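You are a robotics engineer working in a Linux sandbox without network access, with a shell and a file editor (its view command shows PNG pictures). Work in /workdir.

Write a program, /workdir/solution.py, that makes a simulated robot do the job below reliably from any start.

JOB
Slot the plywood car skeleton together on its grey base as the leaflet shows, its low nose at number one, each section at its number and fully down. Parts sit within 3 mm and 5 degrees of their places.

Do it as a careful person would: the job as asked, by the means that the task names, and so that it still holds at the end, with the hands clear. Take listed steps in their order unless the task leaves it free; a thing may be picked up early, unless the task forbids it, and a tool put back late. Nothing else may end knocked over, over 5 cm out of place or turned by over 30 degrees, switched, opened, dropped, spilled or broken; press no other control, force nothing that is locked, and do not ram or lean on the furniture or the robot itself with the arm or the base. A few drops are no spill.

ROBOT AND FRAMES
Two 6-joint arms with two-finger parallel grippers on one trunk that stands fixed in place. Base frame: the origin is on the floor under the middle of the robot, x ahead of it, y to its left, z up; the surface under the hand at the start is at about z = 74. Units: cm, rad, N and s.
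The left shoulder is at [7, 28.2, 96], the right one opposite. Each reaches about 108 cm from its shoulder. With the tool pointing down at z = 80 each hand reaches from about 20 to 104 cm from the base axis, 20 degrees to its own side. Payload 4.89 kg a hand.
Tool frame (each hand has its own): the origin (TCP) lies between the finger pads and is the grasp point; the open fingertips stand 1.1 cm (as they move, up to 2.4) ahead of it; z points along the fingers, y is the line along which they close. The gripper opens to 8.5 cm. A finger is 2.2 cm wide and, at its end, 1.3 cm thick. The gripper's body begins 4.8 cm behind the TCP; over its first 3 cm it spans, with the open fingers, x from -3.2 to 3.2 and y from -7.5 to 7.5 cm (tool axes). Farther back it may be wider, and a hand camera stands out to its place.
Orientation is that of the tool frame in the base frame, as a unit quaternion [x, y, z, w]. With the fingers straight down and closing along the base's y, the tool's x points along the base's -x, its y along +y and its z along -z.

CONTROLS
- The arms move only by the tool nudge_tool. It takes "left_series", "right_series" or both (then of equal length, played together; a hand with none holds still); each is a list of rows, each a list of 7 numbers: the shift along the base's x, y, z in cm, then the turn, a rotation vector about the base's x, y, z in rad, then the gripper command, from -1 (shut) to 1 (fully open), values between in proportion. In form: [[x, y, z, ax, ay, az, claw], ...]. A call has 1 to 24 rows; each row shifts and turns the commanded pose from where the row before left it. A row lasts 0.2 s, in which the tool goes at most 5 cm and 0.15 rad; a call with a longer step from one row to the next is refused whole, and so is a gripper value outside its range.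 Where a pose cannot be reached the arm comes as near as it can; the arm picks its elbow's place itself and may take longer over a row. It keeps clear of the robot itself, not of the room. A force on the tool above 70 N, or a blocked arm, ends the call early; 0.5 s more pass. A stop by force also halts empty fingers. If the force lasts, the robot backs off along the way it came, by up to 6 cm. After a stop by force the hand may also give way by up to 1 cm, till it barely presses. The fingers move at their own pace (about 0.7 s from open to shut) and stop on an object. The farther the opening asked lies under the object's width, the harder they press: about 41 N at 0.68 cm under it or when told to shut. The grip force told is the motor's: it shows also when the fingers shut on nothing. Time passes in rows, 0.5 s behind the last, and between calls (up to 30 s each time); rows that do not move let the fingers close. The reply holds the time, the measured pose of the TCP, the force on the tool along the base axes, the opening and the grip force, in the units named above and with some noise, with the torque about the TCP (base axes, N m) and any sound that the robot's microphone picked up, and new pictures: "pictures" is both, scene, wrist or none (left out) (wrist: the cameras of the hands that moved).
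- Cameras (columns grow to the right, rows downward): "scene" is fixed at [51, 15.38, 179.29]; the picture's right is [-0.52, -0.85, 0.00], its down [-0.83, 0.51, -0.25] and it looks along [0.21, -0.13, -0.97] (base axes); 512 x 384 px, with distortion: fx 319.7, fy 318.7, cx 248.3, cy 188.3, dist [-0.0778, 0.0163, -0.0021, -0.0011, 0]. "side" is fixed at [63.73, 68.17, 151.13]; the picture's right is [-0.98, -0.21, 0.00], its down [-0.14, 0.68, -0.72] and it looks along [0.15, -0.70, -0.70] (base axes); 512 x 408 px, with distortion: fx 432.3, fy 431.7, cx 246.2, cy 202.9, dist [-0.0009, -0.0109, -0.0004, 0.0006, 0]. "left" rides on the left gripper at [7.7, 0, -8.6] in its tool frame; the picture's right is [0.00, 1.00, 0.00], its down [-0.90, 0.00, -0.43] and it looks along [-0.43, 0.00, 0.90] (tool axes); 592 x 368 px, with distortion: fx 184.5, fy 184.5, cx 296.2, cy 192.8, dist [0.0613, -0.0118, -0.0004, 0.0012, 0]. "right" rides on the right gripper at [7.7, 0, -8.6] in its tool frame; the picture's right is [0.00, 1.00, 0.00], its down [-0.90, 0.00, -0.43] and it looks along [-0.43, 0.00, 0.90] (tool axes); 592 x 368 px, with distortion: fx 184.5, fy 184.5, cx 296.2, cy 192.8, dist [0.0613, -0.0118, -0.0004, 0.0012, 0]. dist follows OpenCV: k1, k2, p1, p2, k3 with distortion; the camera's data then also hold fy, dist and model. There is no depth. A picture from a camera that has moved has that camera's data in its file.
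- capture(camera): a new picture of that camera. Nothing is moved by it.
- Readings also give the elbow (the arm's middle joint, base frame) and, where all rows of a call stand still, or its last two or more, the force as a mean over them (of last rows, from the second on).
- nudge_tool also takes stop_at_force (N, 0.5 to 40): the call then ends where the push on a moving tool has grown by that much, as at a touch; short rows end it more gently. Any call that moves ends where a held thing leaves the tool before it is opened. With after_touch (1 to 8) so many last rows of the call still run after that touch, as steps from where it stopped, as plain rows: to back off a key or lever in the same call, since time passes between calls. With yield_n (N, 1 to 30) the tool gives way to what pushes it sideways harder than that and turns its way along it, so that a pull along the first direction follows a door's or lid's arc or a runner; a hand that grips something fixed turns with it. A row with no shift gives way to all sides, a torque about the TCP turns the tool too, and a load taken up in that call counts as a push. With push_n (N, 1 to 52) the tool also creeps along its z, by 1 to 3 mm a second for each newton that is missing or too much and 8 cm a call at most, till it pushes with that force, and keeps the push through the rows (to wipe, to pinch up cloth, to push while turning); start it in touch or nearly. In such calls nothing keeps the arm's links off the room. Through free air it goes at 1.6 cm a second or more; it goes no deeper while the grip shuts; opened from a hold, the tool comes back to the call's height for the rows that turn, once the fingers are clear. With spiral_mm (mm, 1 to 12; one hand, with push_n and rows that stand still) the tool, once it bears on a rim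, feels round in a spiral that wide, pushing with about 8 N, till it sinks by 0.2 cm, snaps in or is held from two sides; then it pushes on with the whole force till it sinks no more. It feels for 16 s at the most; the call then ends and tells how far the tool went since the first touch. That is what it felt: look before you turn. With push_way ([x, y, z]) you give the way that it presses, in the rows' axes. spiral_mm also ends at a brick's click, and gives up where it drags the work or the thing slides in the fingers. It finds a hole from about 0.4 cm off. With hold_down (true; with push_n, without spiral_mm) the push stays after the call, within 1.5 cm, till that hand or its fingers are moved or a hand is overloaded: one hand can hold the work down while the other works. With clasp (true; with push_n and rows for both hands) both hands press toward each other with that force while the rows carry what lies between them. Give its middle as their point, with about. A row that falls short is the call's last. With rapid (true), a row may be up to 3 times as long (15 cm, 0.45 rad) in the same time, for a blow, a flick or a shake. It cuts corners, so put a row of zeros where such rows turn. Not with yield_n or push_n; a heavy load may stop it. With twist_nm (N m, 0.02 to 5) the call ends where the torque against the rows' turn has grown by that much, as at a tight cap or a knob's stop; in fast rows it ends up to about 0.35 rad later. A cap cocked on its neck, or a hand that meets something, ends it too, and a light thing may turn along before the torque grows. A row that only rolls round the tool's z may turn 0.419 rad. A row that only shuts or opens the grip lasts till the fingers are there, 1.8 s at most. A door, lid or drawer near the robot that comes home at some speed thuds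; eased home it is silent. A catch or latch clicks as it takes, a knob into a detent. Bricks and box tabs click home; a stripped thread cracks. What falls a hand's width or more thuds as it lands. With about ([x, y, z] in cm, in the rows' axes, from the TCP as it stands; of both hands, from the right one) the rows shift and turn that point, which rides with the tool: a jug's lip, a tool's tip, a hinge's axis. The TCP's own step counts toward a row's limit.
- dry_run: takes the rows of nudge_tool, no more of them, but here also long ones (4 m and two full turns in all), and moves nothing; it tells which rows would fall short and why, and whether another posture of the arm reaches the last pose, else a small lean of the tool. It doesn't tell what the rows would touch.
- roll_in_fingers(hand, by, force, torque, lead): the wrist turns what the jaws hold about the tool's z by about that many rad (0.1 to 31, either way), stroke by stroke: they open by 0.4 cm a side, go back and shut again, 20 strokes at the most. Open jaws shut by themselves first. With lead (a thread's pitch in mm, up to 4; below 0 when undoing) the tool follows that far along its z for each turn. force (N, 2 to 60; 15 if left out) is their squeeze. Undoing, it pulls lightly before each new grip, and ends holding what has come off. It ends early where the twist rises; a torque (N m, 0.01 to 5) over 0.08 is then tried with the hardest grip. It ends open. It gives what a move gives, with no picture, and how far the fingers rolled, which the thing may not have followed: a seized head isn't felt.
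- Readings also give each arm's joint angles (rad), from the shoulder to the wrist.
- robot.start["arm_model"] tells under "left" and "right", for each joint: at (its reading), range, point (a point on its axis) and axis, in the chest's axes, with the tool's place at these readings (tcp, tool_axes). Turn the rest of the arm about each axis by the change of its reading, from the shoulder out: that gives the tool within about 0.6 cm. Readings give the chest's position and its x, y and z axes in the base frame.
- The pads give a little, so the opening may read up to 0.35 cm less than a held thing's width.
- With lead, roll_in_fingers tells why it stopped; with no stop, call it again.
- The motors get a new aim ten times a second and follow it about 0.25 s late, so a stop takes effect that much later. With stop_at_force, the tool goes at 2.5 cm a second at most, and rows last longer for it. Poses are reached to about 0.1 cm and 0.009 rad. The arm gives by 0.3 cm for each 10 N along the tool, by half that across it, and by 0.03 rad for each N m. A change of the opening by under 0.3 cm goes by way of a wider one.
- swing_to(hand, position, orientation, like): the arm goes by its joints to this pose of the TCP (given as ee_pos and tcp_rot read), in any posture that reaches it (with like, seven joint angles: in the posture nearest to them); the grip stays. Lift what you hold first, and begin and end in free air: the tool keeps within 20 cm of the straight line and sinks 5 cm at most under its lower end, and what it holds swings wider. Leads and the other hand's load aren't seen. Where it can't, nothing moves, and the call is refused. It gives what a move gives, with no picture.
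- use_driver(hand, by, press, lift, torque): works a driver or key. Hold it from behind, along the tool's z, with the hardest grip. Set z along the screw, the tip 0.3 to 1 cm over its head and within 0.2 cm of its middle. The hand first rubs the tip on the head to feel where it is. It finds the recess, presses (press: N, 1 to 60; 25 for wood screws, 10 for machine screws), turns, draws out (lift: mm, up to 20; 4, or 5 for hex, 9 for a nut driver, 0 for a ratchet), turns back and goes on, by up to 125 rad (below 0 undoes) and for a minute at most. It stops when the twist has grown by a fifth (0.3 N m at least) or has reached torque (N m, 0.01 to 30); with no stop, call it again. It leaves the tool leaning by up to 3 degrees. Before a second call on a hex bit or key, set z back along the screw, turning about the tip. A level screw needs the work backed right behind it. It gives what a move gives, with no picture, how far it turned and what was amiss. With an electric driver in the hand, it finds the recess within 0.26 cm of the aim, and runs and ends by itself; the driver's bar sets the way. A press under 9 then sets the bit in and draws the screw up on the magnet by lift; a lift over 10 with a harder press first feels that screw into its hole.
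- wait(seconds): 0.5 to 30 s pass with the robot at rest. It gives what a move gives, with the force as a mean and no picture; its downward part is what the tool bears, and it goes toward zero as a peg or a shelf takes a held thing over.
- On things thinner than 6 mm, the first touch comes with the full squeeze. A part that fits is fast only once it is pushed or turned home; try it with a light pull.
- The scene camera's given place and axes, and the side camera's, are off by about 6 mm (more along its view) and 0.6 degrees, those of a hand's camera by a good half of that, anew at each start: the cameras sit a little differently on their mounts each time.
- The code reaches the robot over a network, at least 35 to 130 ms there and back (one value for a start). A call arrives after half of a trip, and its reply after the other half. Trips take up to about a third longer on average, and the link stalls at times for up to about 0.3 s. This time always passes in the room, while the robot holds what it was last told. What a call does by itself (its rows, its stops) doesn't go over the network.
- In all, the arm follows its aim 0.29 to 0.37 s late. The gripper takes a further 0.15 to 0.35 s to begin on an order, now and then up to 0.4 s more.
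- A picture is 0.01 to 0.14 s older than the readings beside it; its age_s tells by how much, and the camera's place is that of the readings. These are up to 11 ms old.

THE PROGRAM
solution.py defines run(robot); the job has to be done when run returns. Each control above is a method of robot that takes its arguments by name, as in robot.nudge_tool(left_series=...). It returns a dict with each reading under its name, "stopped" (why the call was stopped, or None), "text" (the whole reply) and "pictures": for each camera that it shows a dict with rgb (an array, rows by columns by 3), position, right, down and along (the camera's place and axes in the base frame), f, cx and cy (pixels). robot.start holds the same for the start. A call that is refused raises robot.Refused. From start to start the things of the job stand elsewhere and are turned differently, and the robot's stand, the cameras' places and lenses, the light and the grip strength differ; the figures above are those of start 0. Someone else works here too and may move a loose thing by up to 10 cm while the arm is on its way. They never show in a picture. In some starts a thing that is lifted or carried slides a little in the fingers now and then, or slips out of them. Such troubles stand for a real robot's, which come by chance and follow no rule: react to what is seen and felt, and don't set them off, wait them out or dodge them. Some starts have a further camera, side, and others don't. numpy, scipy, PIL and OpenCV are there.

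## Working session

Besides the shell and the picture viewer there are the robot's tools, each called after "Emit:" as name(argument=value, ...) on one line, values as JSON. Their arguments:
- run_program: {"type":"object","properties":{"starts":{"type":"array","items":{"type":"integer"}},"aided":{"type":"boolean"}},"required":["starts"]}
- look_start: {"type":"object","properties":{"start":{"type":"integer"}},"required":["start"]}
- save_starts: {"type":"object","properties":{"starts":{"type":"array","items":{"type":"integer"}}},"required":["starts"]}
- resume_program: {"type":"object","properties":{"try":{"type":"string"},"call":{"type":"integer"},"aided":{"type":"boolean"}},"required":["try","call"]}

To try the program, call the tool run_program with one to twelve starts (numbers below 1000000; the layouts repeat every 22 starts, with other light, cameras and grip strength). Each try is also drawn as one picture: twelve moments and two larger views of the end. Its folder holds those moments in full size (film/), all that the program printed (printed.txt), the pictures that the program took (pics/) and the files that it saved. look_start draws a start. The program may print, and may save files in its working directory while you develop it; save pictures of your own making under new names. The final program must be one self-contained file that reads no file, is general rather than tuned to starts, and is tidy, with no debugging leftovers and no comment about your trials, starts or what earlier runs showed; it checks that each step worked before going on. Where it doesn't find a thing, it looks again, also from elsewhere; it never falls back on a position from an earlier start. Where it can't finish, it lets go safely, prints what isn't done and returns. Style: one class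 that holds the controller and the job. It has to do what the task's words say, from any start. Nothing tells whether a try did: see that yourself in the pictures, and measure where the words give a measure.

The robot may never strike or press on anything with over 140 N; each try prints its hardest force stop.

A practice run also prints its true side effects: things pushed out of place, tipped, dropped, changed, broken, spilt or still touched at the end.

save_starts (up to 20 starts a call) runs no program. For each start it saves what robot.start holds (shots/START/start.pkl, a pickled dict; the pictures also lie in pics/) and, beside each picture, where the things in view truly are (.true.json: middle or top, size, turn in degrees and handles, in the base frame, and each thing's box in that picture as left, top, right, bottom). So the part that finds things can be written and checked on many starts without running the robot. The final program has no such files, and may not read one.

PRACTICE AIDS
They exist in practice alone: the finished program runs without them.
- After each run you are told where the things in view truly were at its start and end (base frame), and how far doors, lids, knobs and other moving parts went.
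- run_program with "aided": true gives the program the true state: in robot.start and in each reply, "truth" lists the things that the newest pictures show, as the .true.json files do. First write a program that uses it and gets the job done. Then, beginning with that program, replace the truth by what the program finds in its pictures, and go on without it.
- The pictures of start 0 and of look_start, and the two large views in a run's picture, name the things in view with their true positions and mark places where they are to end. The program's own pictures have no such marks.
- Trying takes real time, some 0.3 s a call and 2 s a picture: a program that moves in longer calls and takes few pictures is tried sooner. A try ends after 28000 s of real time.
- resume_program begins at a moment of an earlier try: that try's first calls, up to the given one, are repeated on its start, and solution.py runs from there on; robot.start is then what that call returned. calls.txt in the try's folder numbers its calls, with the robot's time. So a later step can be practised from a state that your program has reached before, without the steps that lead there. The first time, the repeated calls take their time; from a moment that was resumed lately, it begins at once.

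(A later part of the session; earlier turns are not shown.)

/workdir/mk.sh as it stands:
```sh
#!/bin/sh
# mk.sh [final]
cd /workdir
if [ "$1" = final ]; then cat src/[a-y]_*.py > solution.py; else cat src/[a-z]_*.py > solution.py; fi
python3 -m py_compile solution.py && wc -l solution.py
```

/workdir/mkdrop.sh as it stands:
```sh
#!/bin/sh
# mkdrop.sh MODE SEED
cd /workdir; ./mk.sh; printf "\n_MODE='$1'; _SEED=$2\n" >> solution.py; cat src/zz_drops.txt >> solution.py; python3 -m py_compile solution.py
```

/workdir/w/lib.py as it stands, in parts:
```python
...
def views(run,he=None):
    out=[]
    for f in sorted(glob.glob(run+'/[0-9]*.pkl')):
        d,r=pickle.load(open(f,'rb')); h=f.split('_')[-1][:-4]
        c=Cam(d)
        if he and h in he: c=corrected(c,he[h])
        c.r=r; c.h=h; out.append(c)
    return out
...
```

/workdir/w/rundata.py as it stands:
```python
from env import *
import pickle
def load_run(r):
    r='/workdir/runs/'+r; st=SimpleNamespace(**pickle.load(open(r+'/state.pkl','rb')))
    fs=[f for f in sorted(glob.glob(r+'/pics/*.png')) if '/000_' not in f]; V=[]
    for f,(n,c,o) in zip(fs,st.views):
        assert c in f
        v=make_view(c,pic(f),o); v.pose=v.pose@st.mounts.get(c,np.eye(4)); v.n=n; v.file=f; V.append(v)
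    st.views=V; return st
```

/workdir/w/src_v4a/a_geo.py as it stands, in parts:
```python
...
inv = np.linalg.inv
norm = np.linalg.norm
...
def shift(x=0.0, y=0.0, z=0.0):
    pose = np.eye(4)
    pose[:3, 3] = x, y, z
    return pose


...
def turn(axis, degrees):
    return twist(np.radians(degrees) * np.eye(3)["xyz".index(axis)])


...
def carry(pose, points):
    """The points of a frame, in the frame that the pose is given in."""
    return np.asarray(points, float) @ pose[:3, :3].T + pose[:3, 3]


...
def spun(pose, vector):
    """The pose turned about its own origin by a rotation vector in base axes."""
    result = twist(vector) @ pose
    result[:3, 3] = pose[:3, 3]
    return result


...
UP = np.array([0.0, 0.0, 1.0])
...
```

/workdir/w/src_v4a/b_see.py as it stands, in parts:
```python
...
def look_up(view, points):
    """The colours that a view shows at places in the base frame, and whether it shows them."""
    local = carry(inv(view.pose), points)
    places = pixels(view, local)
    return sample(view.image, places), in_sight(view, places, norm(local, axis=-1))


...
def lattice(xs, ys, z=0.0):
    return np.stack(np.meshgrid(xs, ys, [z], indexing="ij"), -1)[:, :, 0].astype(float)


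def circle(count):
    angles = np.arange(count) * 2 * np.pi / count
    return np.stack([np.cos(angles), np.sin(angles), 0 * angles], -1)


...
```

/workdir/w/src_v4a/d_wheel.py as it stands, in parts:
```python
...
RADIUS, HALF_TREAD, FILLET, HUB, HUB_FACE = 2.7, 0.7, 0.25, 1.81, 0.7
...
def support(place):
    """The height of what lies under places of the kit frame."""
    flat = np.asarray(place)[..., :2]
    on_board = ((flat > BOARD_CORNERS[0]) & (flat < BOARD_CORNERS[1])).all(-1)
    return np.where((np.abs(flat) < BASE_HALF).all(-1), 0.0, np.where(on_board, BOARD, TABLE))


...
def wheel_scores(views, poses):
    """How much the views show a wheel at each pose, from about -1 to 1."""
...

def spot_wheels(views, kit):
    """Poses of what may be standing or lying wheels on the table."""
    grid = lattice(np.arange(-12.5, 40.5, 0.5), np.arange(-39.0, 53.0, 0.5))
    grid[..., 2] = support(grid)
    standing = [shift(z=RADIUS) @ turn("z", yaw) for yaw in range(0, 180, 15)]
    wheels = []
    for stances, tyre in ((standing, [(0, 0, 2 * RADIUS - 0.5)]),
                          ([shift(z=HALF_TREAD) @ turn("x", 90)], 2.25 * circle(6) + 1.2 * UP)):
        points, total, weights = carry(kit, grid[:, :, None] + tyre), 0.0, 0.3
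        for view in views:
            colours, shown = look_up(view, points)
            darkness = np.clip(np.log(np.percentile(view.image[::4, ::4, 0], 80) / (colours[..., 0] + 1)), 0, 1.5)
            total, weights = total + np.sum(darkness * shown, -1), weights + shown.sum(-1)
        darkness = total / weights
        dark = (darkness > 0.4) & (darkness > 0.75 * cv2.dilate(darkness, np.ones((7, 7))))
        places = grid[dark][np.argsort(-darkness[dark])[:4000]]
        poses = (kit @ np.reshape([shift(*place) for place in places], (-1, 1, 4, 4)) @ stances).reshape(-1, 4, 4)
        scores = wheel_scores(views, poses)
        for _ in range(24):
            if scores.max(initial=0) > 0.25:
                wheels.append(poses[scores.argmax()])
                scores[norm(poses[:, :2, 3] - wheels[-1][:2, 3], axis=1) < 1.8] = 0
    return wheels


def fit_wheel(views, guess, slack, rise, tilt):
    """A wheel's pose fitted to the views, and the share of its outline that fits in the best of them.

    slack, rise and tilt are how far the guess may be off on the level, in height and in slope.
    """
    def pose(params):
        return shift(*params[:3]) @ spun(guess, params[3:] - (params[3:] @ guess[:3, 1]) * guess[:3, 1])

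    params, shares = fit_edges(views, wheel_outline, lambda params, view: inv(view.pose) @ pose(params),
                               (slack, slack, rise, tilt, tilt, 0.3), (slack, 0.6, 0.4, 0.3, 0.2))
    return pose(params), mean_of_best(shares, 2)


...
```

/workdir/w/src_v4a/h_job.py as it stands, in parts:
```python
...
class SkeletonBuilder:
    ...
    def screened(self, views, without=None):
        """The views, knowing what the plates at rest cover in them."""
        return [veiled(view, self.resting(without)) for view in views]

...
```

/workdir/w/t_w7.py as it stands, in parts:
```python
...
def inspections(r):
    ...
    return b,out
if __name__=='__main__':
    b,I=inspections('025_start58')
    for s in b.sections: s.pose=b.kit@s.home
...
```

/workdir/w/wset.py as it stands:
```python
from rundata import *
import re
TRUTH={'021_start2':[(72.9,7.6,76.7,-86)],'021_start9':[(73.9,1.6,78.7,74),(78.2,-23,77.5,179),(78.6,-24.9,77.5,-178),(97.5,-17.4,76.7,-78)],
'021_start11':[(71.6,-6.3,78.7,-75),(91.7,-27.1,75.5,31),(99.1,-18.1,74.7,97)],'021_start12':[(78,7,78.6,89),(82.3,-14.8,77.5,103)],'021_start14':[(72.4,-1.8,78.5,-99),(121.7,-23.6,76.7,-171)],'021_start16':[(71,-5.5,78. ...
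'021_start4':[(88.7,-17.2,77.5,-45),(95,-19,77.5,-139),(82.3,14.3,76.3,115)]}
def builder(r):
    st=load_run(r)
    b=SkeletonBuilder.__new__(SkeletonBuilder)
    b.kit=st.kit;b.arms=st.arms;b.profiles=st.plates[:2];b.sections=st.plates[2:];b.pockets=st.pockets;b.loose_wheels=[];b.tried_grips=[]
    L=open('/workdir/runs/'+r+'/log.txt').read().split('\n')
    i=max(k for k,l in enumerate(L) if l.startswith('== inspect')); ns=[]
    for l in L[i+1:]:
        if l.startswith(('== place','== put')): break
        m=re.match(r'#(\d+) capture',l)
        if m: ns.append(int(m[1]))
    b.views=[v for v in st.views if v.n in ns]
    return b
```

View /workdir/w/a.png

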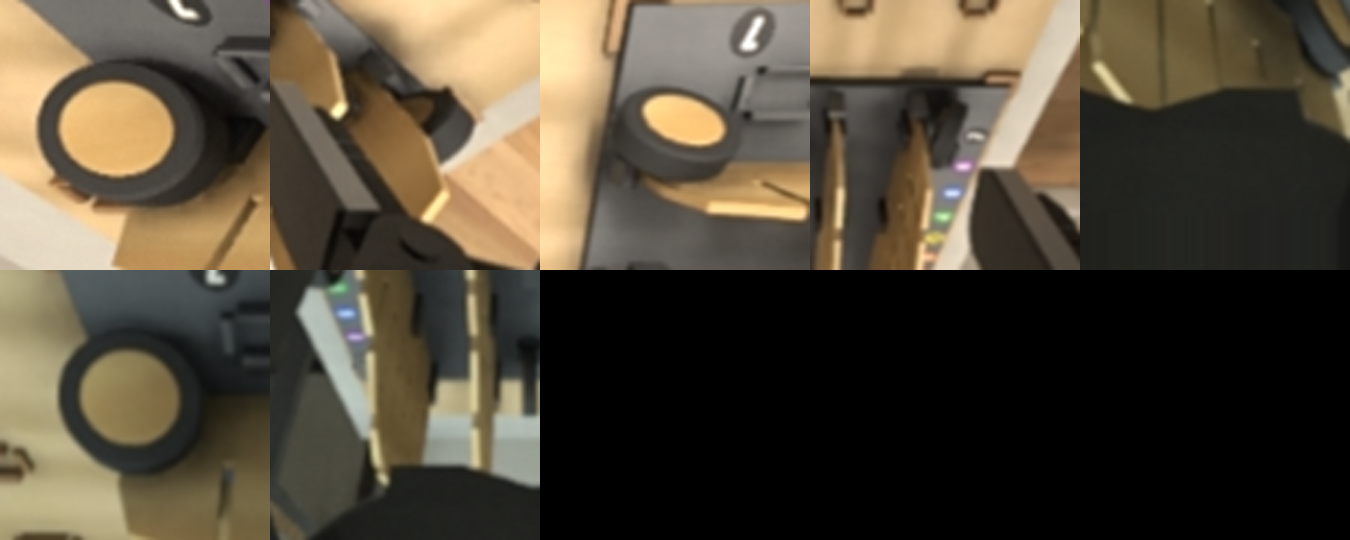

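```bash
cd /workdir/w && cat > t_w8.py <<'E'
from t_w7 import *
from wset import TRUTH
def spot2(views, kit, seeds=150, rounds=40):
    grid = lattice(np.arange(-12.5, 40.5, 0.5), np.arange(-39.0, 53.0, 0.5))
    grid[..., 2] = support(grid)
    random=np.random.default_rng(int(views[-1].image.sum()))
    found=[]
    for tilt,yaws in ((0,range(0,180,15)),(35,range(0,360,30)),(90,(0,))):
        lean=turn('x',tilt); 
        top=carry(lean,RADIUS*UP); h=top[2]+HALF_TREAD*np.sin(np.radians(tilt))
        tyre=[(0,0,2*h-.5)] if tilt<90 else 2.25*circle(6)+1.2*UP
        stances=[turn('z',y)@shift(0,-top[1]*(tilt<90),h)@lean for y in yaws]
        points, total, weights = carry(kit, grid[:, :, None] + tyre), 0.0, 0.3
        for view in views:
            colours, shown = look_up(view, points)
            darkness = np.clip(np.log(np.percentile(view.image[::4, ::4, 0], 80) / (colours[..., 0] + 1)), 0, 1.5)
            total, weights = total + np.sum(darkness * shown, -1), weights + shown.sum(-1)
        darkness = total / weights
        dark = (darkness > 0.4) & (darkness > 0.75 * cv2.dilate(darkness, np.ones((7, 7))))
        places = grid[dark][np.argsort(-darkness[dark])[:4000]]
        found.append((kit @ np.reshape([shift(*place) for place in places], (-1, 1, 4, 4)) @ stances).reshape(-1, 4, 4))
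    poses=np.concatenate(found); scores=wheel_scores(views,poses)
    def best(poses,scores,count,apart,floor):
        scores=scores.copy(); keep=[]
        while len(keep)<count and scores.max(initial=0)>floor:
            keep.append(scores.argmax()); p=poses[keep[-1]]
            scores[(norm(poses[:,:3,3]-p[:3,3],axis=1)<apart)]=0
        return poses[keep]
    poses=np.repeat(best(poses,scores,seeds,1.2,0.1),4,0); scores=wheel_scores(views,poses)
    for size in np.linspace(.6,.15,rounds):
        tried=poses.copy(); tried[:,:3,3]+=random.normal(0,size,(len(poses),3))
        tried[:,:3,:3]=Rotation.from_rotvec(random.normal(0,size/2.5,(len(poses),3))).as_matrix()@poses[:,:3,:3]
        g=wheel_scores(views,tried); better=g>scores
        poses[better],scores[better]=tried[better],g[better]
    out=best(poses,scores,16,1.8,.25)
    return list(out)
def cases():
    b,I=inspections('025_start58')
    for s in b.sections: s.pose=b.kit@s.home
    for k in (1,2,3,4,5): yield f'58/{k}',b,I[k],[carry(b.kit,(-4.13,-16.1,2.77))]
    for r,T in TRUTH.items():
        b,I=inspections(r); yield r,b,I[-1],[np.array(t[:3]) for t in T]
if __name__=='__main__':
  for name,b,V,T in cases():
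    V=b.screened(V); line=name
    for f in (spot_wheels,spot2):
        t=time.time(); sp=f(V,b.kit); t1=time.time()-t; S=wheel_scores(V,np.array(sp))
        F=[fit_wheel(V,g,1.0,.5,.08) for g in sp]
        line+=f'\n   {t1:.1f}s n{len(sp)} '
        for q in T:
            m=[(round(float(s),2),i,round(float(S[i]),2)) for i,(p,s) in enumerate(F) if norm(p[:3,3]-q)<.8]
            line+=f' {max(m) if m else None}'
        seats=[(b.kit@p.seat)[:3,3] for p in b.pockets]
        line+='  false '+str([(round(float(s),2),round(float(S[i]),2),carry(inv(b.kit),p[:3,3]).round().tolist()) for i,(p,s) in enumerate(F) if s>.65 and all(norm(p[:3,3]-q)>1.2 for q in T+seats)])
    print(line,flush=True)
E
python3 t_w8.py
```

```text
58/1
   1.1s n26  None  false [(1.0, 0.67, [31.0, -13.0, 1.0])]
   3.3s n16  (0.89, 0, 0.77)  false [(1.0, 0.72, [31.0, -13.0, 1.0])]
58/2
   1.2s n26  (0.9, 21, 0.35)  false []
   3.5s n16  (0.89, 1, 0.76)  false []
58/3
   1.1s n26  (0.89, 16, 0.34)  false []
   3.0s n16  (0.87, 0, 0.76)  false []
58/4
   1.1s n27  (0.88, 17, 0.36)  false []
   2.9s n16  (0.87, 0, 0.78)  false []
58/5
   0.7s n26  (0.88, 17, 0.34)  false []
   2.1s n16  (0.87, 2, 0.76)  false []
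021_start2
   1.0s n26  None  false []
   2.8s n16  None  false []
021_start9
   1.1s n24  (0.78, 7, 0.41) None (0.77, 6, 0.43) (0.99, 0, 0.66)  false []
   3.0s n16  None None None (0.99, 0, 0.67)  false []
021_start11
   0.8s n29  (0.82, 8, 0.44) (1.0, 25, 0.83) (0.95, 24, 0.86)  false []
   2.4s n16  None (1.0, 0, 0.92) (0.95, 1, 0.91)  false []
021_start12
   1.0s n26  None (0.91, 8, 0.41)  false [(1.0, 0.62, [20.0, -36.0, 1.0])]
   2.7s n16  None None  false [(1.0, 0.71, [20.0, -36.0, 1.0]), (0.68, 0.58, [-5.0, 6.0, 2.0])]
021_start14
   1.0s n25  None None  false []
   2.8s n16  None None  false []
021_start16
   1.1s n25  None  false [(0.7, 0.4, [39.0, -6.0, 1.0])]
   3.0s n16  None  false []
021_start4
   1.1s n26  (0.98, 1, 0.55) (1.0, 0, 0.67) (0.99, 24, 0.33)  false []
   3.1s n16  (0.98, 10, 0.58) (1.0, 0, 0.7) (1.0, 12, 0.57)  false [(0.67, 0.6, [-5.0, 6.0, 2.0])]
```

```bash
cd /workdir/w && python3 - <<'E'
s=open('/workdir/src/d_wheel.py').read()
a=s.index('def spot_wheels('); b=s.index('def fit_wheel(')
new='''def best_wheels(views, poses, count, apart):
    """The poses at which the views show a wheel best, each some way apart from the better ones."""
    scores, best = wheel_scores(views, poses), []
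    while len(best) < count and scores.max(initial=0) > 0.15:
        best.append(poses[scores.argmax()])
        scores[norm(poses[:, :2, 3] - best[-1][:2, 3], axis=1) < apart] = 0
    return np.reshape(best, (-1, 4, 4))


def climbed(views, poses):
    """The poses, shifted and tilted at random for as long as the views show a wheel there better."""
    random, scores = np.random.default_rng(int(views[-1].image.sum())), wheel_scores(views, poses)
    for size in np.linspace(0.6, 0.15, 50):
        tried = np.reshape([shift(*step[:3]) @ spun(pose, step[3:] / 2.5)
                            for pose, step in zip(poses, random.normal(0, size, (len(poses), 6)))], poses.shape)
        gains = wheel_scores(views, tried)
        poses, scores = np.where((gains > scores)[:, None, None], tried, poses), np.maximum(gains, scores)
    return poses


def spot_wheels(views, kit):
    """Poses of what may be standing, lying or leaning wheels on the table."""
    grid = lattice(np.arange(-12.5, 40.5, 0.5), np.arange(-39.0, 53.0, 0.5))
    grid[..., 2] = support(grid)
    standing = [shift(z=RADIUS) @ turn("z", yaw) for yaw in range(0, 180, 15)]
    wheels = []
    for stances, tyre in ((standing, [(0, 0, 2 * RADIUS - 0.5)]),
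                          ([shift(z=HALF_TREAD) @ turn("x", 90)], 2.25 * circle(6) + 1.2 * UP)):
        points, total, weights = carry(kit, grid[:, :, None] + tyre), 0.0, 0.3
        for view in views:
            colours, shown = look_up(view, points)
            darkness = np.clip(np.log(np.percentile(view.image[::4, ::4, 0], 80) / (colours[..., 0] + 1)), 0, 1.5)
            total, weights = total + np.sum(darkness * shown, -1), weights + shown.sum(-1)
        darkness = total / weights
        dark = (darkness > 0.4) & (darkness > 0.75 * cv2.dilate(darkness, np.ones((7, 7))))
        places = grid[dark][np.argsort(-darkness[dark])[:4000]]
        poses = (kit @ np.reshape([shift(*place) for place in places], (-1, 1, 4, 4)) @ stances).reshape(-1, 4, 4)
        seeds = best_wheels(views, poses, 80, 1.5)
        wheels += [*seeds[:24], *best_wheels(views, climbed(views, np.repeat(seeds, 3, 0)), 8, 1.5)]
    return wheels


'''
open('/workdir/src/d_wheel.py','w').write(s[:a]+new+s[b:])
E
sed -i 's/for f in (spot_wheels,spot2)/for f in (spot_wheels,)/' t_w8.py; python3 t_w8.py
```

```text
58/1
   2.1s n42  (0.9, 26, 0.71)  false [(1.0, 0.67, [31.0, -13.0, 1.0]), (1.0, 0.71, [31.0, -13.0, 1.0])]
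58/2
   2.0s n42  (0.9, 22, 0.35)  false []
58/3
   2.0s n38  (0.9, 26, 0.63)  false []
58/4
   2.0s n41  (0.88, 18, 0.36)  false []
58/5
   1.5s n38  (0.9, 26, 0.75)  false []
021_start2
   2.2s n46  None  false []
021_start9
   2.2s n36  (0.78, 8, 0.41) (0.54, 9, 0.41) (0.77, 7, 0.43) (0.99, 24, 0.69)  false []
021_start11
   1.8s n56  (0.84, 30, 0.66) (1.0, 48, 0.92) (0.96, 49, 0.92)  false []
021_start12
   2.1s n46  None (0.91, 30, 0.52)  false [(1.0, 0.62, [20.0, -36.0, 1.0]), (1.0, 0.71, [20.0, -36.0, 1.0])]
021_start14
   2.2s n47  None None  false [(0.71, 0.55, [-0.0, -7.0, 2.0])]
021_start16
   2.0s n38  None  false [(0.7, 0.4, [39.0, -6.0, 1.0])]
021_start4
   2.2s n40  (0.98, 29, 0.58) (1.0, 24, 0.72) (0.99, 36, 0.57)  false []
```

```bash
cd /workdir && ./mkdrop.sh B 1
```

```text
1837 solution.py
```

Emit:
run_program(starts=[0,1,2,3,4,5,7,9,11,14,17,19])

```text
start 0: the program ran to its end; ended at 993 s after 436 calls; force stops 0; side effects: none; picture: runs/026_start0/film.png
truly, at the start (base frame, cm): wooden wheel disc middle [65.5, -23.4, 77.5], turned -131.0 degrees; wooden wheel disc middle [75.5, -35.8, 74.7], turned 178.0 degrees; wooden wheel disc middle [93.9, -26.0, 77.5], turned 57.0 degrees; wooden wheel disc middle [91.1, -35.2, 76.7], turned 86.0 degrees; plywood side profile middle [87.1, 0.5, 80.7], turned -90.0 degrees; plywood side profile middle [92.6, 0.5, 80.7], turned -90.0 degrees; plywood section middle [69.7, 29.5, 77.6], turned -90.0 degrees; plywood section middle [79.1, 29.5, 78.1], turned -90.0 degrees; plywood section middle [93.2, 29.5, 79.4], turned -90.0 degrees; plywood section middle [83.8, 29.5, 80.1], turned -90.0 degrees; plywood section middle [88.5, 29.5, 79.9], turned -90.0 degrees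; plywood section middle [74.4, 29.5, 79.5], turned -90.0 degrees; plywood section middle [65.0, 29.5, 78.7], turned -90.0 degrees; grey skeleton base middle [72.0, 0.5, 76.7], turned -90.0 degrees; skeleton project board middle [79.1, 4.0, 75.7], turned -90.0 degrees
truly, at the end (base frame, cm): wooden wheel disc middle [79.4, -10.0, 78.7], turned -90.0 degrees; wooden wheel disc middle [66.6, 11.0, 78.7], turned 90.0 degrees; wooden wheel disc middle [67.9, -0.4, 78.7], turned 59.0 degrees; wooden wheel disc middle [79.4, 11.0, 78.7], turned 90.0 degrees; plywood side profile middle [76.0, 0.6, 81.9], turned -90.0 degrees; plywood side profile middle [70.1, 0.6, 81.9], turned -90.0 degrees; plywood section middle [69.7, 29.5, 77.6], turned -90.0 degrees; plywood section middle [79.1, 29.5, 78.1], turned -90.0 degrees; plywood section middle [93.2, 29.5, 79.4], turned -90.0 degrees; plywood section middle [83.8, 29.5, 80.1], turned -90.0 degrees; plywood section middle [88.5, 29.5, 79.9], turned -90.0 degrees; plywood section middle [74.4, 29.5, 79.5], turned -90.0 degrees; plywood section middle [65.0, 29.5, 78.7], turned -90.0 degrees
calls | 436 | time | 992.7 | place_wheel ('it slipped out of the fingers') | place_wheel ('it slipped out of the fingers') | place_wheel ('it was not where it had been') | place_wheel ('it slipped out of the fingers') | place_wheel ('no wheel was found within reach') | place_wheel ('no wheel was found within reach') | place_wheel ('no wheel was found within reach') | place_wheel ('no wheel was found within reach') | place_wheel ('no wheel was found within reach') | place_wheel ('no wheel was found within reach')

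start 1: the program ran to its end; ended at 787 s after 392 calls; force stops 0; side effects: none; picture: runs/026_start1/film.png
truly, at the start (base frame, cm): wooden wheel disc middle [94.7, -41.2, 76.7], turned 28.0 degrees; wooden wheel disc middle [79.6, -40.7, 76.7], turned -114.0 degrees; wooden wheel disc middle [100.1, -33.3, 77.5], turned 74.0 degrees; wooden wheel disc middle [80.2, -27.0, 77.5], turned 161.0 degrees; plywood side profile middle [92.1, -4.5, 80.7], turned -90.0 degrees; plywood side profile middle [97.6, -4.5, 80.7], turned -90.0 degrees; plywood section middle [74.7, 24.5, 77.6], turned -90.0 degrees; plywood section middle [84.1, 24.5, 78.1], turned -90.0 degrees; plywood section middle [98.2, 24.5, 79.4], turned -90.0 degrees; plywood section middle [88.8, 24.5, 80.1], turned -90.0 degrees; plywood section middle [93.5, 24.5, 79.9], turned -90.0 degrees; plywood section middle [79.4, 24.5, 79.5], turned -90.0 degrees; plywood section middle [70.0, 24.5, 78.7], turned -90.0 degrees; grey skeleton base middle [77.0, -4.5, 76.7], turned -90.0 degrees; skeleton project board middle [84.1, -1.0, 75.7], turned -90.0 degrees
truly, at the end (base frame, cm): wooden wheel disc middle [84.4, -15.0, 78.7], turned -90.0 degrees; wooden wheel disc middle [84.4, 6.0, 78.7], turned 90.0 degrees; wooden wheel disc middle [71.6, -15.1, 78.7], turned -90.0 degrees; wooden wheel disc middle [71.5, 6.0, 78.7], turned 90.0 degrees; plywood side profile middle [81.0, -4.5, 81.9], turned -90.0 degrees; plywood side profile middle [74.9, -4.5, 81.9], turned -90.0 degrees; plywood section middle [74.7, 24.5, 77.6], turned -90.0 degrees; plywood section middle [84.1, 24.5, 78.1], turned -90.0 degrees; plywood section middle [98.2, 24.5, 79.4], turned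 -90.0 degrees; plywood section middle [88.8, 24.5, 80.1], turned -90.0 degrees; plywood section middle [93.5, 24.5, 79.9], turned -90.0 degrees; plywood section middle [79.4, 24.5, 79.5], turned -90.0 degrees; plywood section middle [70.0, 24.5, 78.7], turned -90.0 degrees
calls | 392 | time | 786.7 | place_wheel ('it met something on its way down') | place_wheel ('it met something on its way down') | place_wheel ('it met something on its way down') | place_wheel ('it does not sit in its pocket') | place_wheel ('it slipped out of the fingers') | place_wheel ('it slipped out of the fingers') | place_wheel ('it slipped out of the fingers')

start 2: the program ran to its end; ended at 1039 s after 440 calls; force stops 0; side effects: bk wheel3 on the floor; picture: runs/026_start2/film.png
truly, at the start (base frame, cm): wooden wheel disc middle [68.1, -35.6, 76.7], turned -170.0 degrees; wooden wheel disc middle [94.1, -24.2, 77.5], turned -50.0 degrees; wooden wheel disc middle [86.4, -35.2, 76.7], turned 90.0 degrees; wooden wheel disc middle [61.9, -35.9, 76.7], turned 65.0 degrees; plywood side profile middle [87.1, 0.5, 80.7], turned -90.0 degrees; plywood side profile middle [92.6, 0.5, 80.7], turned -90.0 degrees; plywood section middle [69.7, 29.5, 77.6], turned -90.0 degrees; plywood section middle [79.1, 29.5, 78.1], turned -90.0 degrees; plywood section middle [93.2, 29.5, 79.4], turned -90.0 degrees; plywood section middle [83.8, 29.5, 80.1], turned -90.0 degrees; plywood section middle [88.5, 29.5, 79.9], turned -90.0 degrees; plywood section middle [74.4, 29.5, 79.5], turned -90.0 degrees; plywood section middle [65.0, 29.5, 78.7], turned -90.0 degrees; grey skeleton base middle [72.0, 0.5, 76.7], turned -90.0 degrees; skeleton project board middle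 [79.1, 4.0, 75.7], turned -90.0 degrees
truly, at the end (base frame, cm): wooden wheel disc middle [79.4, -10.2, 78.7], turned 90.0 degrees; wooden wheel disc middle [66.6, 10.9, 78.7], turned 90.0 degrees; wooden wheel disc middle [79.4, 10.8, 78.7], turned 91.0 degrees; wooden wheel disc middle [-44.4, 106.6, 2.7], turned 153.0 degrees; plywood side profile middle [75.9, 0.4, 81.9], turned -90.0 degrees; plywood side profile middle [70.0, 0.4, 81.9], turned -90.0 degrees; plywood section middle [69.7, 29.5, 77.6], turned -90.0 degrees; plywood section middle [79.1, 29.5, 78.1], turned -90.0 degrees; plywood section middle [93.2, 29.5, 79.4], turned -90.0 degrees; plywood section middle [83.8, 29.5, 80.1], turned -90.0 degrees; plywood section middle [88.5, 29.5, 79.9], turned -90.0 degrees; plywood section middle [74.4, 29.5, 79.5], turned -90.0 degrees; plywood section middle [65.0, 29.5, 78.7], turned -90.0 degrees
calls | 440 | time | 1038.8 | place_wheel ('it slipped out of the fingers') | place_wheel ('it slipped out of the fingers') | place_wheel ('it slipped out of the fingers') | place_wheel ('no wheel was found within reach') | place_wheel ('no wheel was found within reach') | place_wheel ('no wheel was found within reach') | place_wheel ('no wheel was found within reach') | place_wheel ('no wheel was found within reach') | place_wheel ('no wheel was found within reach')

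start 3: the program ran to its end; ended at 666 s after 314 calls; force stops 0; side effects: none; picture: runs/026_start3/film.png
truly, at the start (base frame, cm): wooden wheel disc middle [64.4, -44.8, 76.7], turned 24.0 degrees; wooden wheel disc middle [94.3, -33.0, 77.5], turned -99.0 degrees; wooden wheel disc middle [100.5, -11.3, 76.7], turned -120.0 degrees; wooden wheel disc middle [78.0, -32.2, 77.5], turned -151.0 degrees; plywood side profile middle [87.1, -9.5, 80.7], turned -90.0 degrees; plywood side profile middle [92.6, -9.5, 80.7], turned -90.0 degrees; plywood section middle [69.7, 19.5, 77.6], turned -90.0 degrees; plywood section middle [79.1, 19.5, 78.1], turned -90.0 degrees; plywood section middle [93.2, 19.5, 79.4], turned -90.0 degrees; plywood section middle [83.8, 19.5, 80.1], turned -90.0 degrees; plywood section middle [88.5, 19.5, 79.9], turned -90.0 degrees; plywood section middle [74.4, 19.5, 79.5], turned -90.0 degrees; plywood section middle [65.0, 19.5, 78.7], turned -90.0 degrees; grey skeleton base middle [72.0, -9.5, 76.7], turned -90.0 degrees; skeleton project board middle [79.1, -6.0, 75.7], turned -90.0 degrees
truly, at the end (base frame, cm): wooden wheel disc middle [79.4, 1.0, 78.7], turned 90.0 degrees; wooden wheel disc middle [66.6, 0.9, 78.7], turned -90.0 degrees; wooden wheel disc middle [66.6, -20.0, 78.7], turned -91.0 degrees; wooden wheel disc middle [79.4, -20.0, 78.7], turned -90.0 degrees; plywood side profile middle [76.0, -9.6, 81.9], turned -90.0 degrees; plywood side profile middle [70.0, -9.5, 81.9], turned -90.0 degrees; plywood section middle [69.7, 19.5, 77.6], turned -90.0 degrees; plywood section middle [79.1, 19.5, 78.1], turned -90.0 degrees; plywood section middle [93.2, 19.5, 79.4], turned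 -90.0 degrees; plywood section middle [83.8, 19.5, 80.1], turned -90.0 degrees; plywood section middle [88.5, 19.5, 79.9], turned -90.0 degrees; plywood section middle [74.4, 19.5, 79.5], turned -90.0 degrees; plywood section middle [65.0, 19.5, 78.7], turned -90.0 degrees
calls | 314 | time | 666.0 | place_wheel ('it met something on its way down') | place_wheel ('it met something on its way down') | place_wheel ('it slipped out of the fingers') | inspect ('stopped in row 3 (right hand): the held thing left the tool; the commanded  | place_wheel ('it slipped out of the fingers') | inspect ('stopped in row 3 (right hand): the held thing left the tool; the commanded  | place_wheel ('it slipped out of the fingers') | place_wheel ('it slipped out of the fingers')

start 4: the program ran to its end; ended at 709 s after 340 calls; force stops 0; side effects: none; picture: runs/026_start4/film.png
truly, at the start (base frame, cm): wooden wheel disc middle [88.7, -17.2, 77.5], turned -45.0 degrees; wooden wheel disc middle [95.5, -18.6, 77.5], turned -139.0 degrees; wooden wheel disc middle [73.7, -24.8, 76.7], turned -156.0 degrees; wooden wheel disc middle [72.9, -12.4, 77.5], turned 13.0 degrees; plywood side profile middle [87.1, 10.5, 80.7], turned -90.0 degrees; plywood side profile middle [92.6, 10.5, 80.7], turned -90.0 degrees; plywood section middle [69.7, 39.5, 77.6], turned -90.0 degrees; plywood section middle [79.1, 39.5, 78.1], turned -90.0 degrees; plywood section middle [93.2, 39.5, 79.4], turned -90.0 degrees; plywood section middle [83.8, 39.5, 80.1], turned -90.0 degrees; plywood section middle [88.5, 39.5, 79.9], turned -90.0 degrees; plywood section middle [74.4, 39.5, 79.5], turned -90.0 degrees; plywood section middle [65.0, 39.5, 78.7], turned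 -90.0 degrees; grey skeleton base middle [72.0, 10.5, 76.7], turned -90.0 degrees
truly, at the end (base frame, cm): wooden wheel disc middle [79.3, -0.2, 78.7], turned 90.0 degrees; wooden wheel disc middle [66.6, 20.8, 78.7], turned -90.0 degrees; wooden wheel disc middle [79.4, 20.9, 78.7], turned 90.0 degrees; wooden wheel disc middle [66.6, -0.1, 78.7], turned -90.0 degrees; plywood side profile middle [76.0, 10.4, 81.9], turned -90.0 degrees; plywood side profile middle [70.0, 10.4, 81.9], turned -90.0 degrees; plywood section middle [69.7, 39.5, 77.6], turned -90.0 degrees; plywood section middle [79.1, 39.5, 78.1], turned -90.0 degrees; plywood section middle [93.2, 39.5, 79.4], turned -90.0 degrees; plywood section middle [83.8, 39.5, 80.1], turned -90.0 degrees; plywood section middle [88.5, 39.5, 79.9], turned -90.0 degrees; plywood section middle [74.4, 39.5, 79.5], turned -90.0 degrees; plywood section middle [65.0, 39.5, 78.7], turned -90.0 degrees
calls | 340 | time | 708.8 | place_wheel ('it slipped out of the fingers') | place_wheel ('it slipped out of the fingers') | place_wheel ('it slipped out of the fingers') | place_wheel ('it slipped out of the fingers')

start 5: the program ran to its end; ended at 685 s after 330 calls; force stops 0; side effects: none; picture: runs/026_start5/film.png
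truly, at the start (base frame, cm): wooden wheel disc middle [64.1, -35.1, 76.7], turned 119.0 degrees; wooden wheel disc middle [94.7, -27.3, 77.5], turned 9.0 degrees; wooden wheel disc middle [83.8, -35.9, 76.7], turned -117.0 degrees; wooden wheel disc middle [88.0, -29.0, 77.5], turned 50.0 degrees; plywood side profile middle [87.1, 0.5, 80.7], turned -90.0 degrees; plywood side profile middle [92.6, 0.5, 80.7], turned -90.0 degrees; plywood section middle [69.7, 29.5, 77.6], turned -90.0 degrees; plywood section middle [79.1, 29.5, 78.1], turned -90.0 degrees; plywood section middle [93.2, 29.5, 79.4], turned -90.0 degrees; plywood section middle [83.8, 29.5, 80.1], turned -90.0 degrees; plywood section middle [88.5, 29.5, 79.9], turned -90.0 degrees; plywood section middle [74.4, 29.5, 79.5], turned -90.0 degrees; plywood section middle [65.0, 29.5, 78.7], turned -90.0 degrees; grey skeleton base middle [72.0, 0.5, 76.7], turned -90.0 degrees; skeleton project board middle [79.1, 4.0, 75.7], turned -90.0 degrees
truly, at the end (base frame, cm): wooden wheel disc middle [66.5, -10.1, 78.7], turned 91.0 degrees; wooden wheel disc middle [79.4, -10.0, 78.7], turned 90.0 degrees; wooden wheel disc middle [66.6, 10.9, 78.7], turned -90.0 degrees; wooden wheel disc middle [79.4, 11.0, 78.7], turned 90.0 degrees; plywood side profile middle [75.9, 0.5, 81.9], turned -90.0 degrees; plywood side profile middle [70.0, 0.5, 81.9], turned -90.0 degrees; plywood section middle [69.7, 29.5, 77.6], turned -90.0 degrees; plywood section middle [79.1, 29.5, 78.1], turned -90.0 degrees; plywood section middle [93.2, 29.5, 79.4], turned -90.0 degrees; plywood section middle [83.8, 29.5, 80.1], turned -90.0 degrees; plywood section middle [88.5, 29.5, 79.9], turned -90.0 degrees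; plywood section middle [74.4, 29.5, 79.5], turned -90.0 degrees; plywood section middle [65.0, 29.5, 78.7], turned -90.0 degrees
calls | 330 | time | 685.0 | place_wheel ('it slipped out of the fingers') | place_wheel ('it slipped out of the fingers') | place_wheel ('it slipped out of the fingers') | place_wheel ('it slipped out of the fingers')

start 7: the program ran to its end; ended at 1091 s after 465 calls; force stops 0; side effects: none; picture: runs/026_start7/film.png
truly, at the start (base frame, cm): wooden wheel disc middle [79.1, -40.3, 76.7], turned -60.0 degrees; wooden wheel disc middle [102.2, -29.4, 76.7], turned 91.0 degrees; wooden wheel disc middle [67.9, -39.3, 76.7], turned -118.0 degrees; wooden wheel disc middle [70.4, -30.7, 77.5], turned 149.0 degrees; plywood side profile middle [87.1, -4.5, 80.7], turned -90.0 degrees; plywood side profile middle [92.6, -4.5, 80.7], turned -90.0 degrees; plywood section middle [69.7, 24.5, 77.6], turned -90.0 degrees; plywood section middle [79.1, 24.5, 78.1], turned -90.0 degrees; plywood section middle [93.2, 24.5, 79.4], turned -90.0 degrees; plywood section middle [83.8, 24.5, 80.1], turned -90.0 degrees; plywood section middle [88.5, 24.5, 79.9], turned -90.0 degrees; plywood section middle [74.4, 24.5, 79.5], turned -90.0 degrees; plywood section middle [65.0, 24.5, 78.7], turned -90.0 degrees; grey skeleton base middle [72.0, -4.5, 76.7], turned -90.0 degrees; skeleton project board middle [79.1, -1.0, 75.7], turned -90.0 degrees
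truly, at the end (base frame, cm): wooden wheel disc middle [69.3, -33.6, 76.1], turned -106.0 degrees; wooden wheel disc middle [79.3, -15.0, 78.7], turned -90.0 degrees; wooden wheel disc middle [66.5, 6.0, 78.7], turned -90.0 degrees; wooden wheel disc middle [71.6, -31.5, 77.0], turned 123.0 degrees; plywood side profile middle [75.9, -4.4, 81.9], turned -90.0 degrees; plywood side profile middle [69.9, -4.5, 81.9], turned -90.0 degrees; plywood section middle [69.7, 24.5, 77.6], turned -90.0 degrees; plywood section middle [79.1, 24.5, 78.1], turned -90.0 degrees; plywood section middle [93.2, 24.5, 79.4], turned -90.0 degrees; plywood section middle [83.8, 24.5, 80.1], turned -90.0 degrees; plywood section middle [88.5, 24.5, 79.9], turned -90.0 degrees; plywood section middle [74.4, 24.5, 79.5], turned -90.0 degrees; plywood section middle [65.0, 24.5, 78.7], turned -90.0 degrees
calls | 465 | time | 1090.9 | place_wheel ('it slipped out of the fingers') | place_wheel ('it met something on its way down') | place_wheel ('it met something on its way down') | place_wheel ('it did not go down') | place_wheel ('it did not go down') | place_wheel ('it did not go down') | place_wheel ('no wheel was found within reach') | place_wheel ('no wheel was found within reach') | place_wheel ('no wheel was found within reach') | place_wheel ('no wheel was found within reach')

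start 9: the program ran to its end; ended at 1944 s after 788 calls; force stops 2, the hardest at 96 N; side effects: none; picture: runs/026_start9/film.png
truly, at the start (base frame, cm): wooden wheel disc middle [62.6, -23.4, 77.5], turned -26.0 degrees; wooden wheel disc middle [78.2, -23.0, 77.5], turned 178.0 degrees; wooden wheel disc middle [80.9, -36.4, 76.7], turned -43.0 degrees; wooden wheel disc middle [97.5, -17.4, 76.7], turned -78.0 degrees; plywood side profile middle [87.1, 0.5, 80.7], turned -90.0 degrees; plywood side profile middle [92.6, 0.5, 80.7], turned -90.0 degrees; plywood section middle [69.7, 29.5, 77.6], turned -90.0 degrees; plywood section middle [79.1, 29.5, 78.1], turned -90.0 degrees; plywood section middle [93.2, 29.5, 79.4], turned -90.0 degrees; plywood section middle [83.8, 29.5, 80.1], turned -90.0 degrees; plywood section middle [88.5, 29.5, 79.9], turned -90.0 degrees; plywood section middle [74.4, 29.5, 79.5], turned -90.0 degrees; plywood section middle [65.0, 29.5, 78.7], turned -90.0 degrees; grey skeleton base middle [72.0, 0.5, 76.7], turned -90.0 degrees; skeleton project board middle [79.1, 4.0, 75.7], turned -90.0 degrees
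truly, at the end (base frame, cm): wooden wheel disc middle [92.8, 0.3, 78.8], turned -60.0 degrees; wooden wheel disc middle [81.1, 11.5, 78.7], turned -85.0 degrees; wooden wheel disc middle [90.6, 21.2, 78.7], turned -85.0 degrees; wooden wheel disc middle [64.2, 40.1, 76.7], turned -88.0 degrees; plywood side profile middle [88.1, 10.5, 81.9], turned -85.0 degrees; plywood side profile middle [69.1, 0.2, 74.6], turned -85.0 degrees; plywood section middle [79.4, 38.8, 77.6], turned -85.0 degrees; plywood section middle [88.7, 39.6, 78.1], turned -85.0 degrees; plywood section middle [102.8, 40.8, 79.4], turned -85.0 degrees; plywood section middle [93.4, 40.0, 80.1], turned -85.0 degrees; plywood section middle [98.1, 40.4, 79.9], turned -85.0 degrees; plywood section middle [84.1, 39.2, 79.5], turned -85.0 degrees; plywood section middle [74.7, 38.4, 78.7], turned -85.0 degrees
Not done: the near side profile is not in place. Last try: it was not found.
Not done: the near rear wheel is not in place.
calls | 788 | time | 1943.6 | place_wheel ('it slipped out of the fingers') | place_wheel ('it slipped out of the fingers') | place_wheel ('it does not sit in its pocket') | place_wheel ('it slipped out of the fingers') | place_wheel ('it does not sit in its pocket') | place_wheel ('it slipped out of the fingers') | place_wheel ('it met something on its way down') | place_wheel ('it met something on its way down') | put_back ('stopped in row 24 (right hand): the force on the tool passed its limit at  | place_wheel ('stopped in row 8 (right hand): the held thing left the tool; the comman

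start 11: the program ran to its end; ended at 1309 s after 511 calls; force stops 0; side effects: none; picture: runs/026_start11/film.png
truly, at the start (base frame, cm): wooden wheel disc middle [94.1, -33.6, 77.5], turned 3.0 degrees; wooden wheel disc middle [66.7, -31.0, 77.5], turned 12.0 degrees; wooden wheel disc middle [79.2, -35.5, 77.5], turned -109.0 degrees; wooden wheel disc middle [96.1, -17.7, 77.5], turned 76.0 degrees; plywood side profile middle [87.1, -9.5, 80.7], turned -90.0 degrees; plywood side profile middle [92.6, -9.5, 80.7], turned -90.0 degrees; plywood section middle [69.7, 19.5, 77.6], turned -90.0 degrees; plywood section middle [79.1, 19.5, 78.1], turned -90.0 degrees; plywood section middle [93.2, 19.5, 79.4], turned -90.0 degrees; plywood section middle [83.8, 19.5, 80.1], turned -90.0 degrees; plywood section middle [88.5, 19.5, 79.9], turned -90.0 degrees; plywood section middle [74.4, 19.5, 79.5], turned -90.0 degrees; plywood section middle [65.0, 19.5, 78.7], turned -90.0 degrees; grey skeleton base middle [72.0, -9.5, 76.7], turned -90.0 degrees; skeleton project board middle [79.1, -6.0, 75.7], turned -90.0 degrees
truly, at the end (base frame, cm): wooden wheel disc middle [79.4, 1.0, 78.7], turned 90.0 degrees; wooden wheel disc middle [78.6, -31.0, 77.5], turned 82.0 degrees; wooden wheel disc middle [79.2, -35.5, 77.5], turned -109.0 degrees; wooden wheel disc middle [79.6, -14.1, 76.7], turned -16.0 degrees; plywood side profile middle [76.0, -9.5, 81.9], turned -90.0 degrees; plywood side profile middle [70.0, -9.5, 81.9], turned -90.0 degrees; plywood section middle [69.7, 19.5, 77.6], turned -90.0 degrees; plywood section middle [79.1, 19.5, 78.1], turned -90.0 degrees; plywood section middle [93.2, 19.5, 79.4], turned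 -90.0 degrees; plywood section middle [83.8, 19.5, 80.1], turned -90.0 degrees; plywood section middle [88.5, 19.5, 79.9], turned -90.0 degrees; plywood section middle [74.4, 19.5, 79.5], turned -90.0 degrees; plywood section middle [65.0, 19.5, 78.7], turned -90.0 degrees
calls | 511 | time | 1308.5 | place_wheel ('it slipped out of the fingers') | place_wheel ('it slipped out of the fingers') | place_wheel ('no wheel was found within reach') | place_wheel ('no wheel was found within reach') | place_wheel ('no wheel was found within reach') | place_wheel ('no wheel was found within reach') | place_wheel ('no wheel was found within reach') | place_wheel ('no wheel was found within reach') | place_wheel ('no wheel was found within reach') | place_wheel ('no wheel was found within reach')

start 14: the program ran to its end; ended at 781 s after 350 calls; force stops 0; side effects: none; picture: runs/026_start14/film.png
truly, at the start (base frame, cm): wooden wheel disc middle [70.2, -43.3, 76.7], turned 55.0 degrees; wooden wheel disc middle [102.6, -22.2, 76.7], turned 40.0 degrees; wooden wheel disc middle [59.8, -13.3, 76.7], turned -88.0 degrees; wooden wheel disc middle [103.0, -32.1, 76.7], turned 5.0 degrees; plywood side profile middle [87.1, -9.5, 80.7], turned -90.0 degrees; plywood side profile middle [92.6, -9.5, 80.7], turned -90.0 degrees; plywood section middle [69.7, 19.5, 77.6], turned -90.0 degrees; plywood section middle [79.1, 19.5, 78.1], turned -90.0 degrees; plywood section middle [93.2, 19.5, 79.4], turned -90.0 degrees; plywood section middle [83.8, 19.5, 80.1], turned -90.0 degrees; plywood section middle [88.5, 19.5, 79.9], turned -90.0 degrees; plywood section middle [74.4, 19.5, 79.5], turned -90.0 degrees; plywood section middle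 [65.0, 19.5, 78.7], turned -90.0 degrees; grey skeleton base middle [72.0, -9.5, 76.7], turned -90.0 degrees; skeleton project board middle [79.1, -6.0, 75.7], turned -90.0 degrees
truly, at the end (base frame, cm): wooden wheel disc middle [79.4, -20.0, 78.7], turned 90.0 degrees; wooden wheel disc middle [102.6, -22.2, 76.7], turned 40.0 degrees; wooden wheel disc middle [79.3, 1.0, 78.7], turned 90.0 degrees; wooden wheel disc middle [66.5, 1.0, 78.7], turned -90.0 degrees; plywood side profile middle [75.9, -9.5, 81.9], turned -90.0 degrees; plywood side profile middle [70.0, -9.5, 81.9], turned -90.0 degrees; plywood section middle [69.7, 19.5, 77.6], turned -90.0 degrees; plywood section middle [79.1, 19.5, 78.1], turned -90.0 degrees; plywood section middle [93.2, 19.5, 79.4], turned -90.0 degrees; plywood section middle [83.8, 19.5, 80.1], turned -90.0 degrees; plywood section middle [88.5, 19.5, 79.9], turned -90.0 degrees; plywood section middle [74.4, 19.5, 79.5], turned -90.0 degrees; plywood section middle [65.0, 19.5, 78.7], turned -90.0 degrees
calls | 350 | time | 780.5 | place_wheel ('it slipped out of the fingers') | place_wheel ('it slipped out of the fingers') | place_wheel ('it slipped out of the fingers') | place_wheel ('no wheel was found within reach') | place_wheel ('no wheel was found within reach') | place_wheel ('no wheel was found within reach') | place_wheel ('no wheel was found within reach') | place_wheel ('no wheel was found within reach') | place_wheel ('no wheel was found within reach')

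start 17: the program ran to its end; ended at 722 s after 341 calls; force stops 0; side effects: none; picture: runs/026_start17/film.png
truly, at the start (base frame, cm): wooden wheel disc middle [98.2, -29.5, 76.7], turned 116.0 degrees; wooden wheel disc middle [72.4, -40.7, 76.7], turned 0.0 degrees; wooden wheel disc middle [95.3, -39.0, 76.7], turned 100.0 degrees; wooden wheel disc middle [89.0, -40.7, 76.7], turned 120.0 degrees; plywood side profile middle [87.1, -4.5, 80.7], turned -90.0 degrees; plywood side profile middle [92.6, -4.5, 80.7], turned -90.0 degrees; plywood section middle [69.7, 24.5, 77.6], turned -90.0 degrees; plywood section middle [79.1, 24.5, 78.1], turned -90.0 degrees; plywood section middle [93.2, 24.5, 79.4], turned -90.0 degrees; plywood section middle [83.8, 24.5, 80.1], turned -90.0 degrees; plywood section middle [88.5, 24.5, 79.9], turned -90.0 degrees; plywood section middle [74.4, 24.5, 79.5], turned -90.0 degrees; plywood section middle [65.0, 24.5, 78.7], turned -90.0 degrees; grey skeleton base middle [72.0, -4.5, 76.7], turned -90.0 degrees; skeleton project board middle [79.1, -1.0, 75.7], turned -90.0 degrees
truly, at the end (base frame, cm): wooden wheel disc middle [80.1, -13.9, 78.7], turned -89.0 degrees; wooden wheel disc middle [67.3, -14.1, 78.7], turned 91.0 degrees; wooden wheel disc middle [66.9, 7.0, 78.7], turned -89.0 degrees; wooden wheel disc middle [79.7, 7.2, 78.7], turned 91.0 degrees; plywood side profile middle [76.4, -3.4, 81.9], turned -89.0 degrees; plywood side profile middle [70.5, -3.5, 81.9], turned -89.0 degrees; plywood section middle [69.7, 25.5, 77.6], turned -89.0 degrees; plywood section middle [79.1, 25.7, 78.1], turned -89.0 degrees; plywood section middle [93.2, 25.9, 79.4], turned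 -89.0 degrees; plywood section middle [83.8, 25.7, 80.1], turned -89.0 degrees; plywood section middle [88.5, 25.8, 79.9], turned -89.0 degrees; plywood section middle [74.4, 25.6, 79.5], turned -89.0 degrees; plywood section middle [65.0, 25.4, 78.7], turned -89.0 degrees
calls | 341 | time | 721.4 | place_wheel ('it slipped out of the fingers') | place_wheel ('it slipped out of the fingers') | place_wheel ('it slipped out of the fingers') | place_wheel ('it slipped out of the fingers')

start 19: the program ran to its end; ended at 1580 s after 624 calls; force stops 0; side effects: none; picture: runs/026_start19/film.png
truly, at the start (base frame, cm): wooden wheel disc middle [64.2, -34.8, 76.7], turned 16.0 degrees; wooden wheel disc middle [72.7, -28.9, 77.5], turned 89.0 degrees; wooden wheel disc middle [101.1, -28.0, 76.7], turned -86.0 degrees; wooden wheel disc middle [82.6, -34.3, 76.7], turned 26.0 degrees; plywood side profile middle [87.1, 0.5, 80.7], turned -90.0 degrees; plywood side profile middle [92.6, 0.5, 80.7], turned -90.0 degrees; plywood section middle [69.7, 29.5, 77.6], turned -90.0 degrees; plywood section middle [79.1, 29.5, 78.1], turned -90.0 degrees; plywood section middle [93.2, 29.5, 79.4], turned -90.0 degrees; plywood section middle [83.8, 29.5, 80.1], turned -90.0 degrees; plywood section middle [88.5, 29.5, 79.9], turned -90.0 degrees; plywood section middle [74.4, 29.5, 79.5], turned -90.0 degrees; plywood section middle [65.0, 29.5, 78.7], turned -90.0 degrees; grey skeleton base middle [72.0, 0.5, 76.7], turned -90.0 degrees; skeleton project board middle [79.1, 4.0, 75.7], turned -90.0 degrees
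truly, at the end (base frame, cm): wooden wheel disc middle [64.2, -34.8, 76.7], turned 16.0 degrees; wooden wheel disc middle [76.2, -30.7, 75.1], turned 91.0 degrees; wooden wheel disc middle [102.4, -28.2, 76.7], turned -156.0 degrees; wooden wheel disc middle [82.6, -33.8, 74.7], turned 18.0 degrees; plywood side profile middle [69.9, 0.4, 79.9], turned -90.0 degrees; plywood side profile middle [76.2, 0.5, 81.9], turned -90.0 degrees; plywood section middle [80.5, 32.0, 77.6], turned -87.0 degrees; plywood section middle [89.8, 32.6, 78.1], turned -87.0 degrees; plywood section middle [104.2, 33.4, 79.5], turned -87.0 degrees; plywood section middle [94.8, 32.8, 80.1], turned -87.0 degrees; plywood section middle [99.5, 33.1, 80.0], turned -87.0 degrees; plywood section middle [85.4, 32.3, 79.6], turned -87.0 degrees; plywood section middle [76.0, 31.8, 78.7], turned -87.0 degrees
Not done: the far side profile is not in place. Last try: it was not found.
Not done: the near side profile is not in place. Last try: it does not sit in its place.
Not done: the far front wheel is not in place. Last try: it met something on its way down.
Not done: the far rear wheel is not in place.
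Not done: the near front wheel is not in place.
Not done: the near rear wheel is not in place.
calls | 624 | time | 1579.8 | place_wheel ('it slipped out of the fingers') | place_wheel ('it met something on its way down') | place_wheel ('it met something on its way down') | place_plate ('it does not sit in its place')
```

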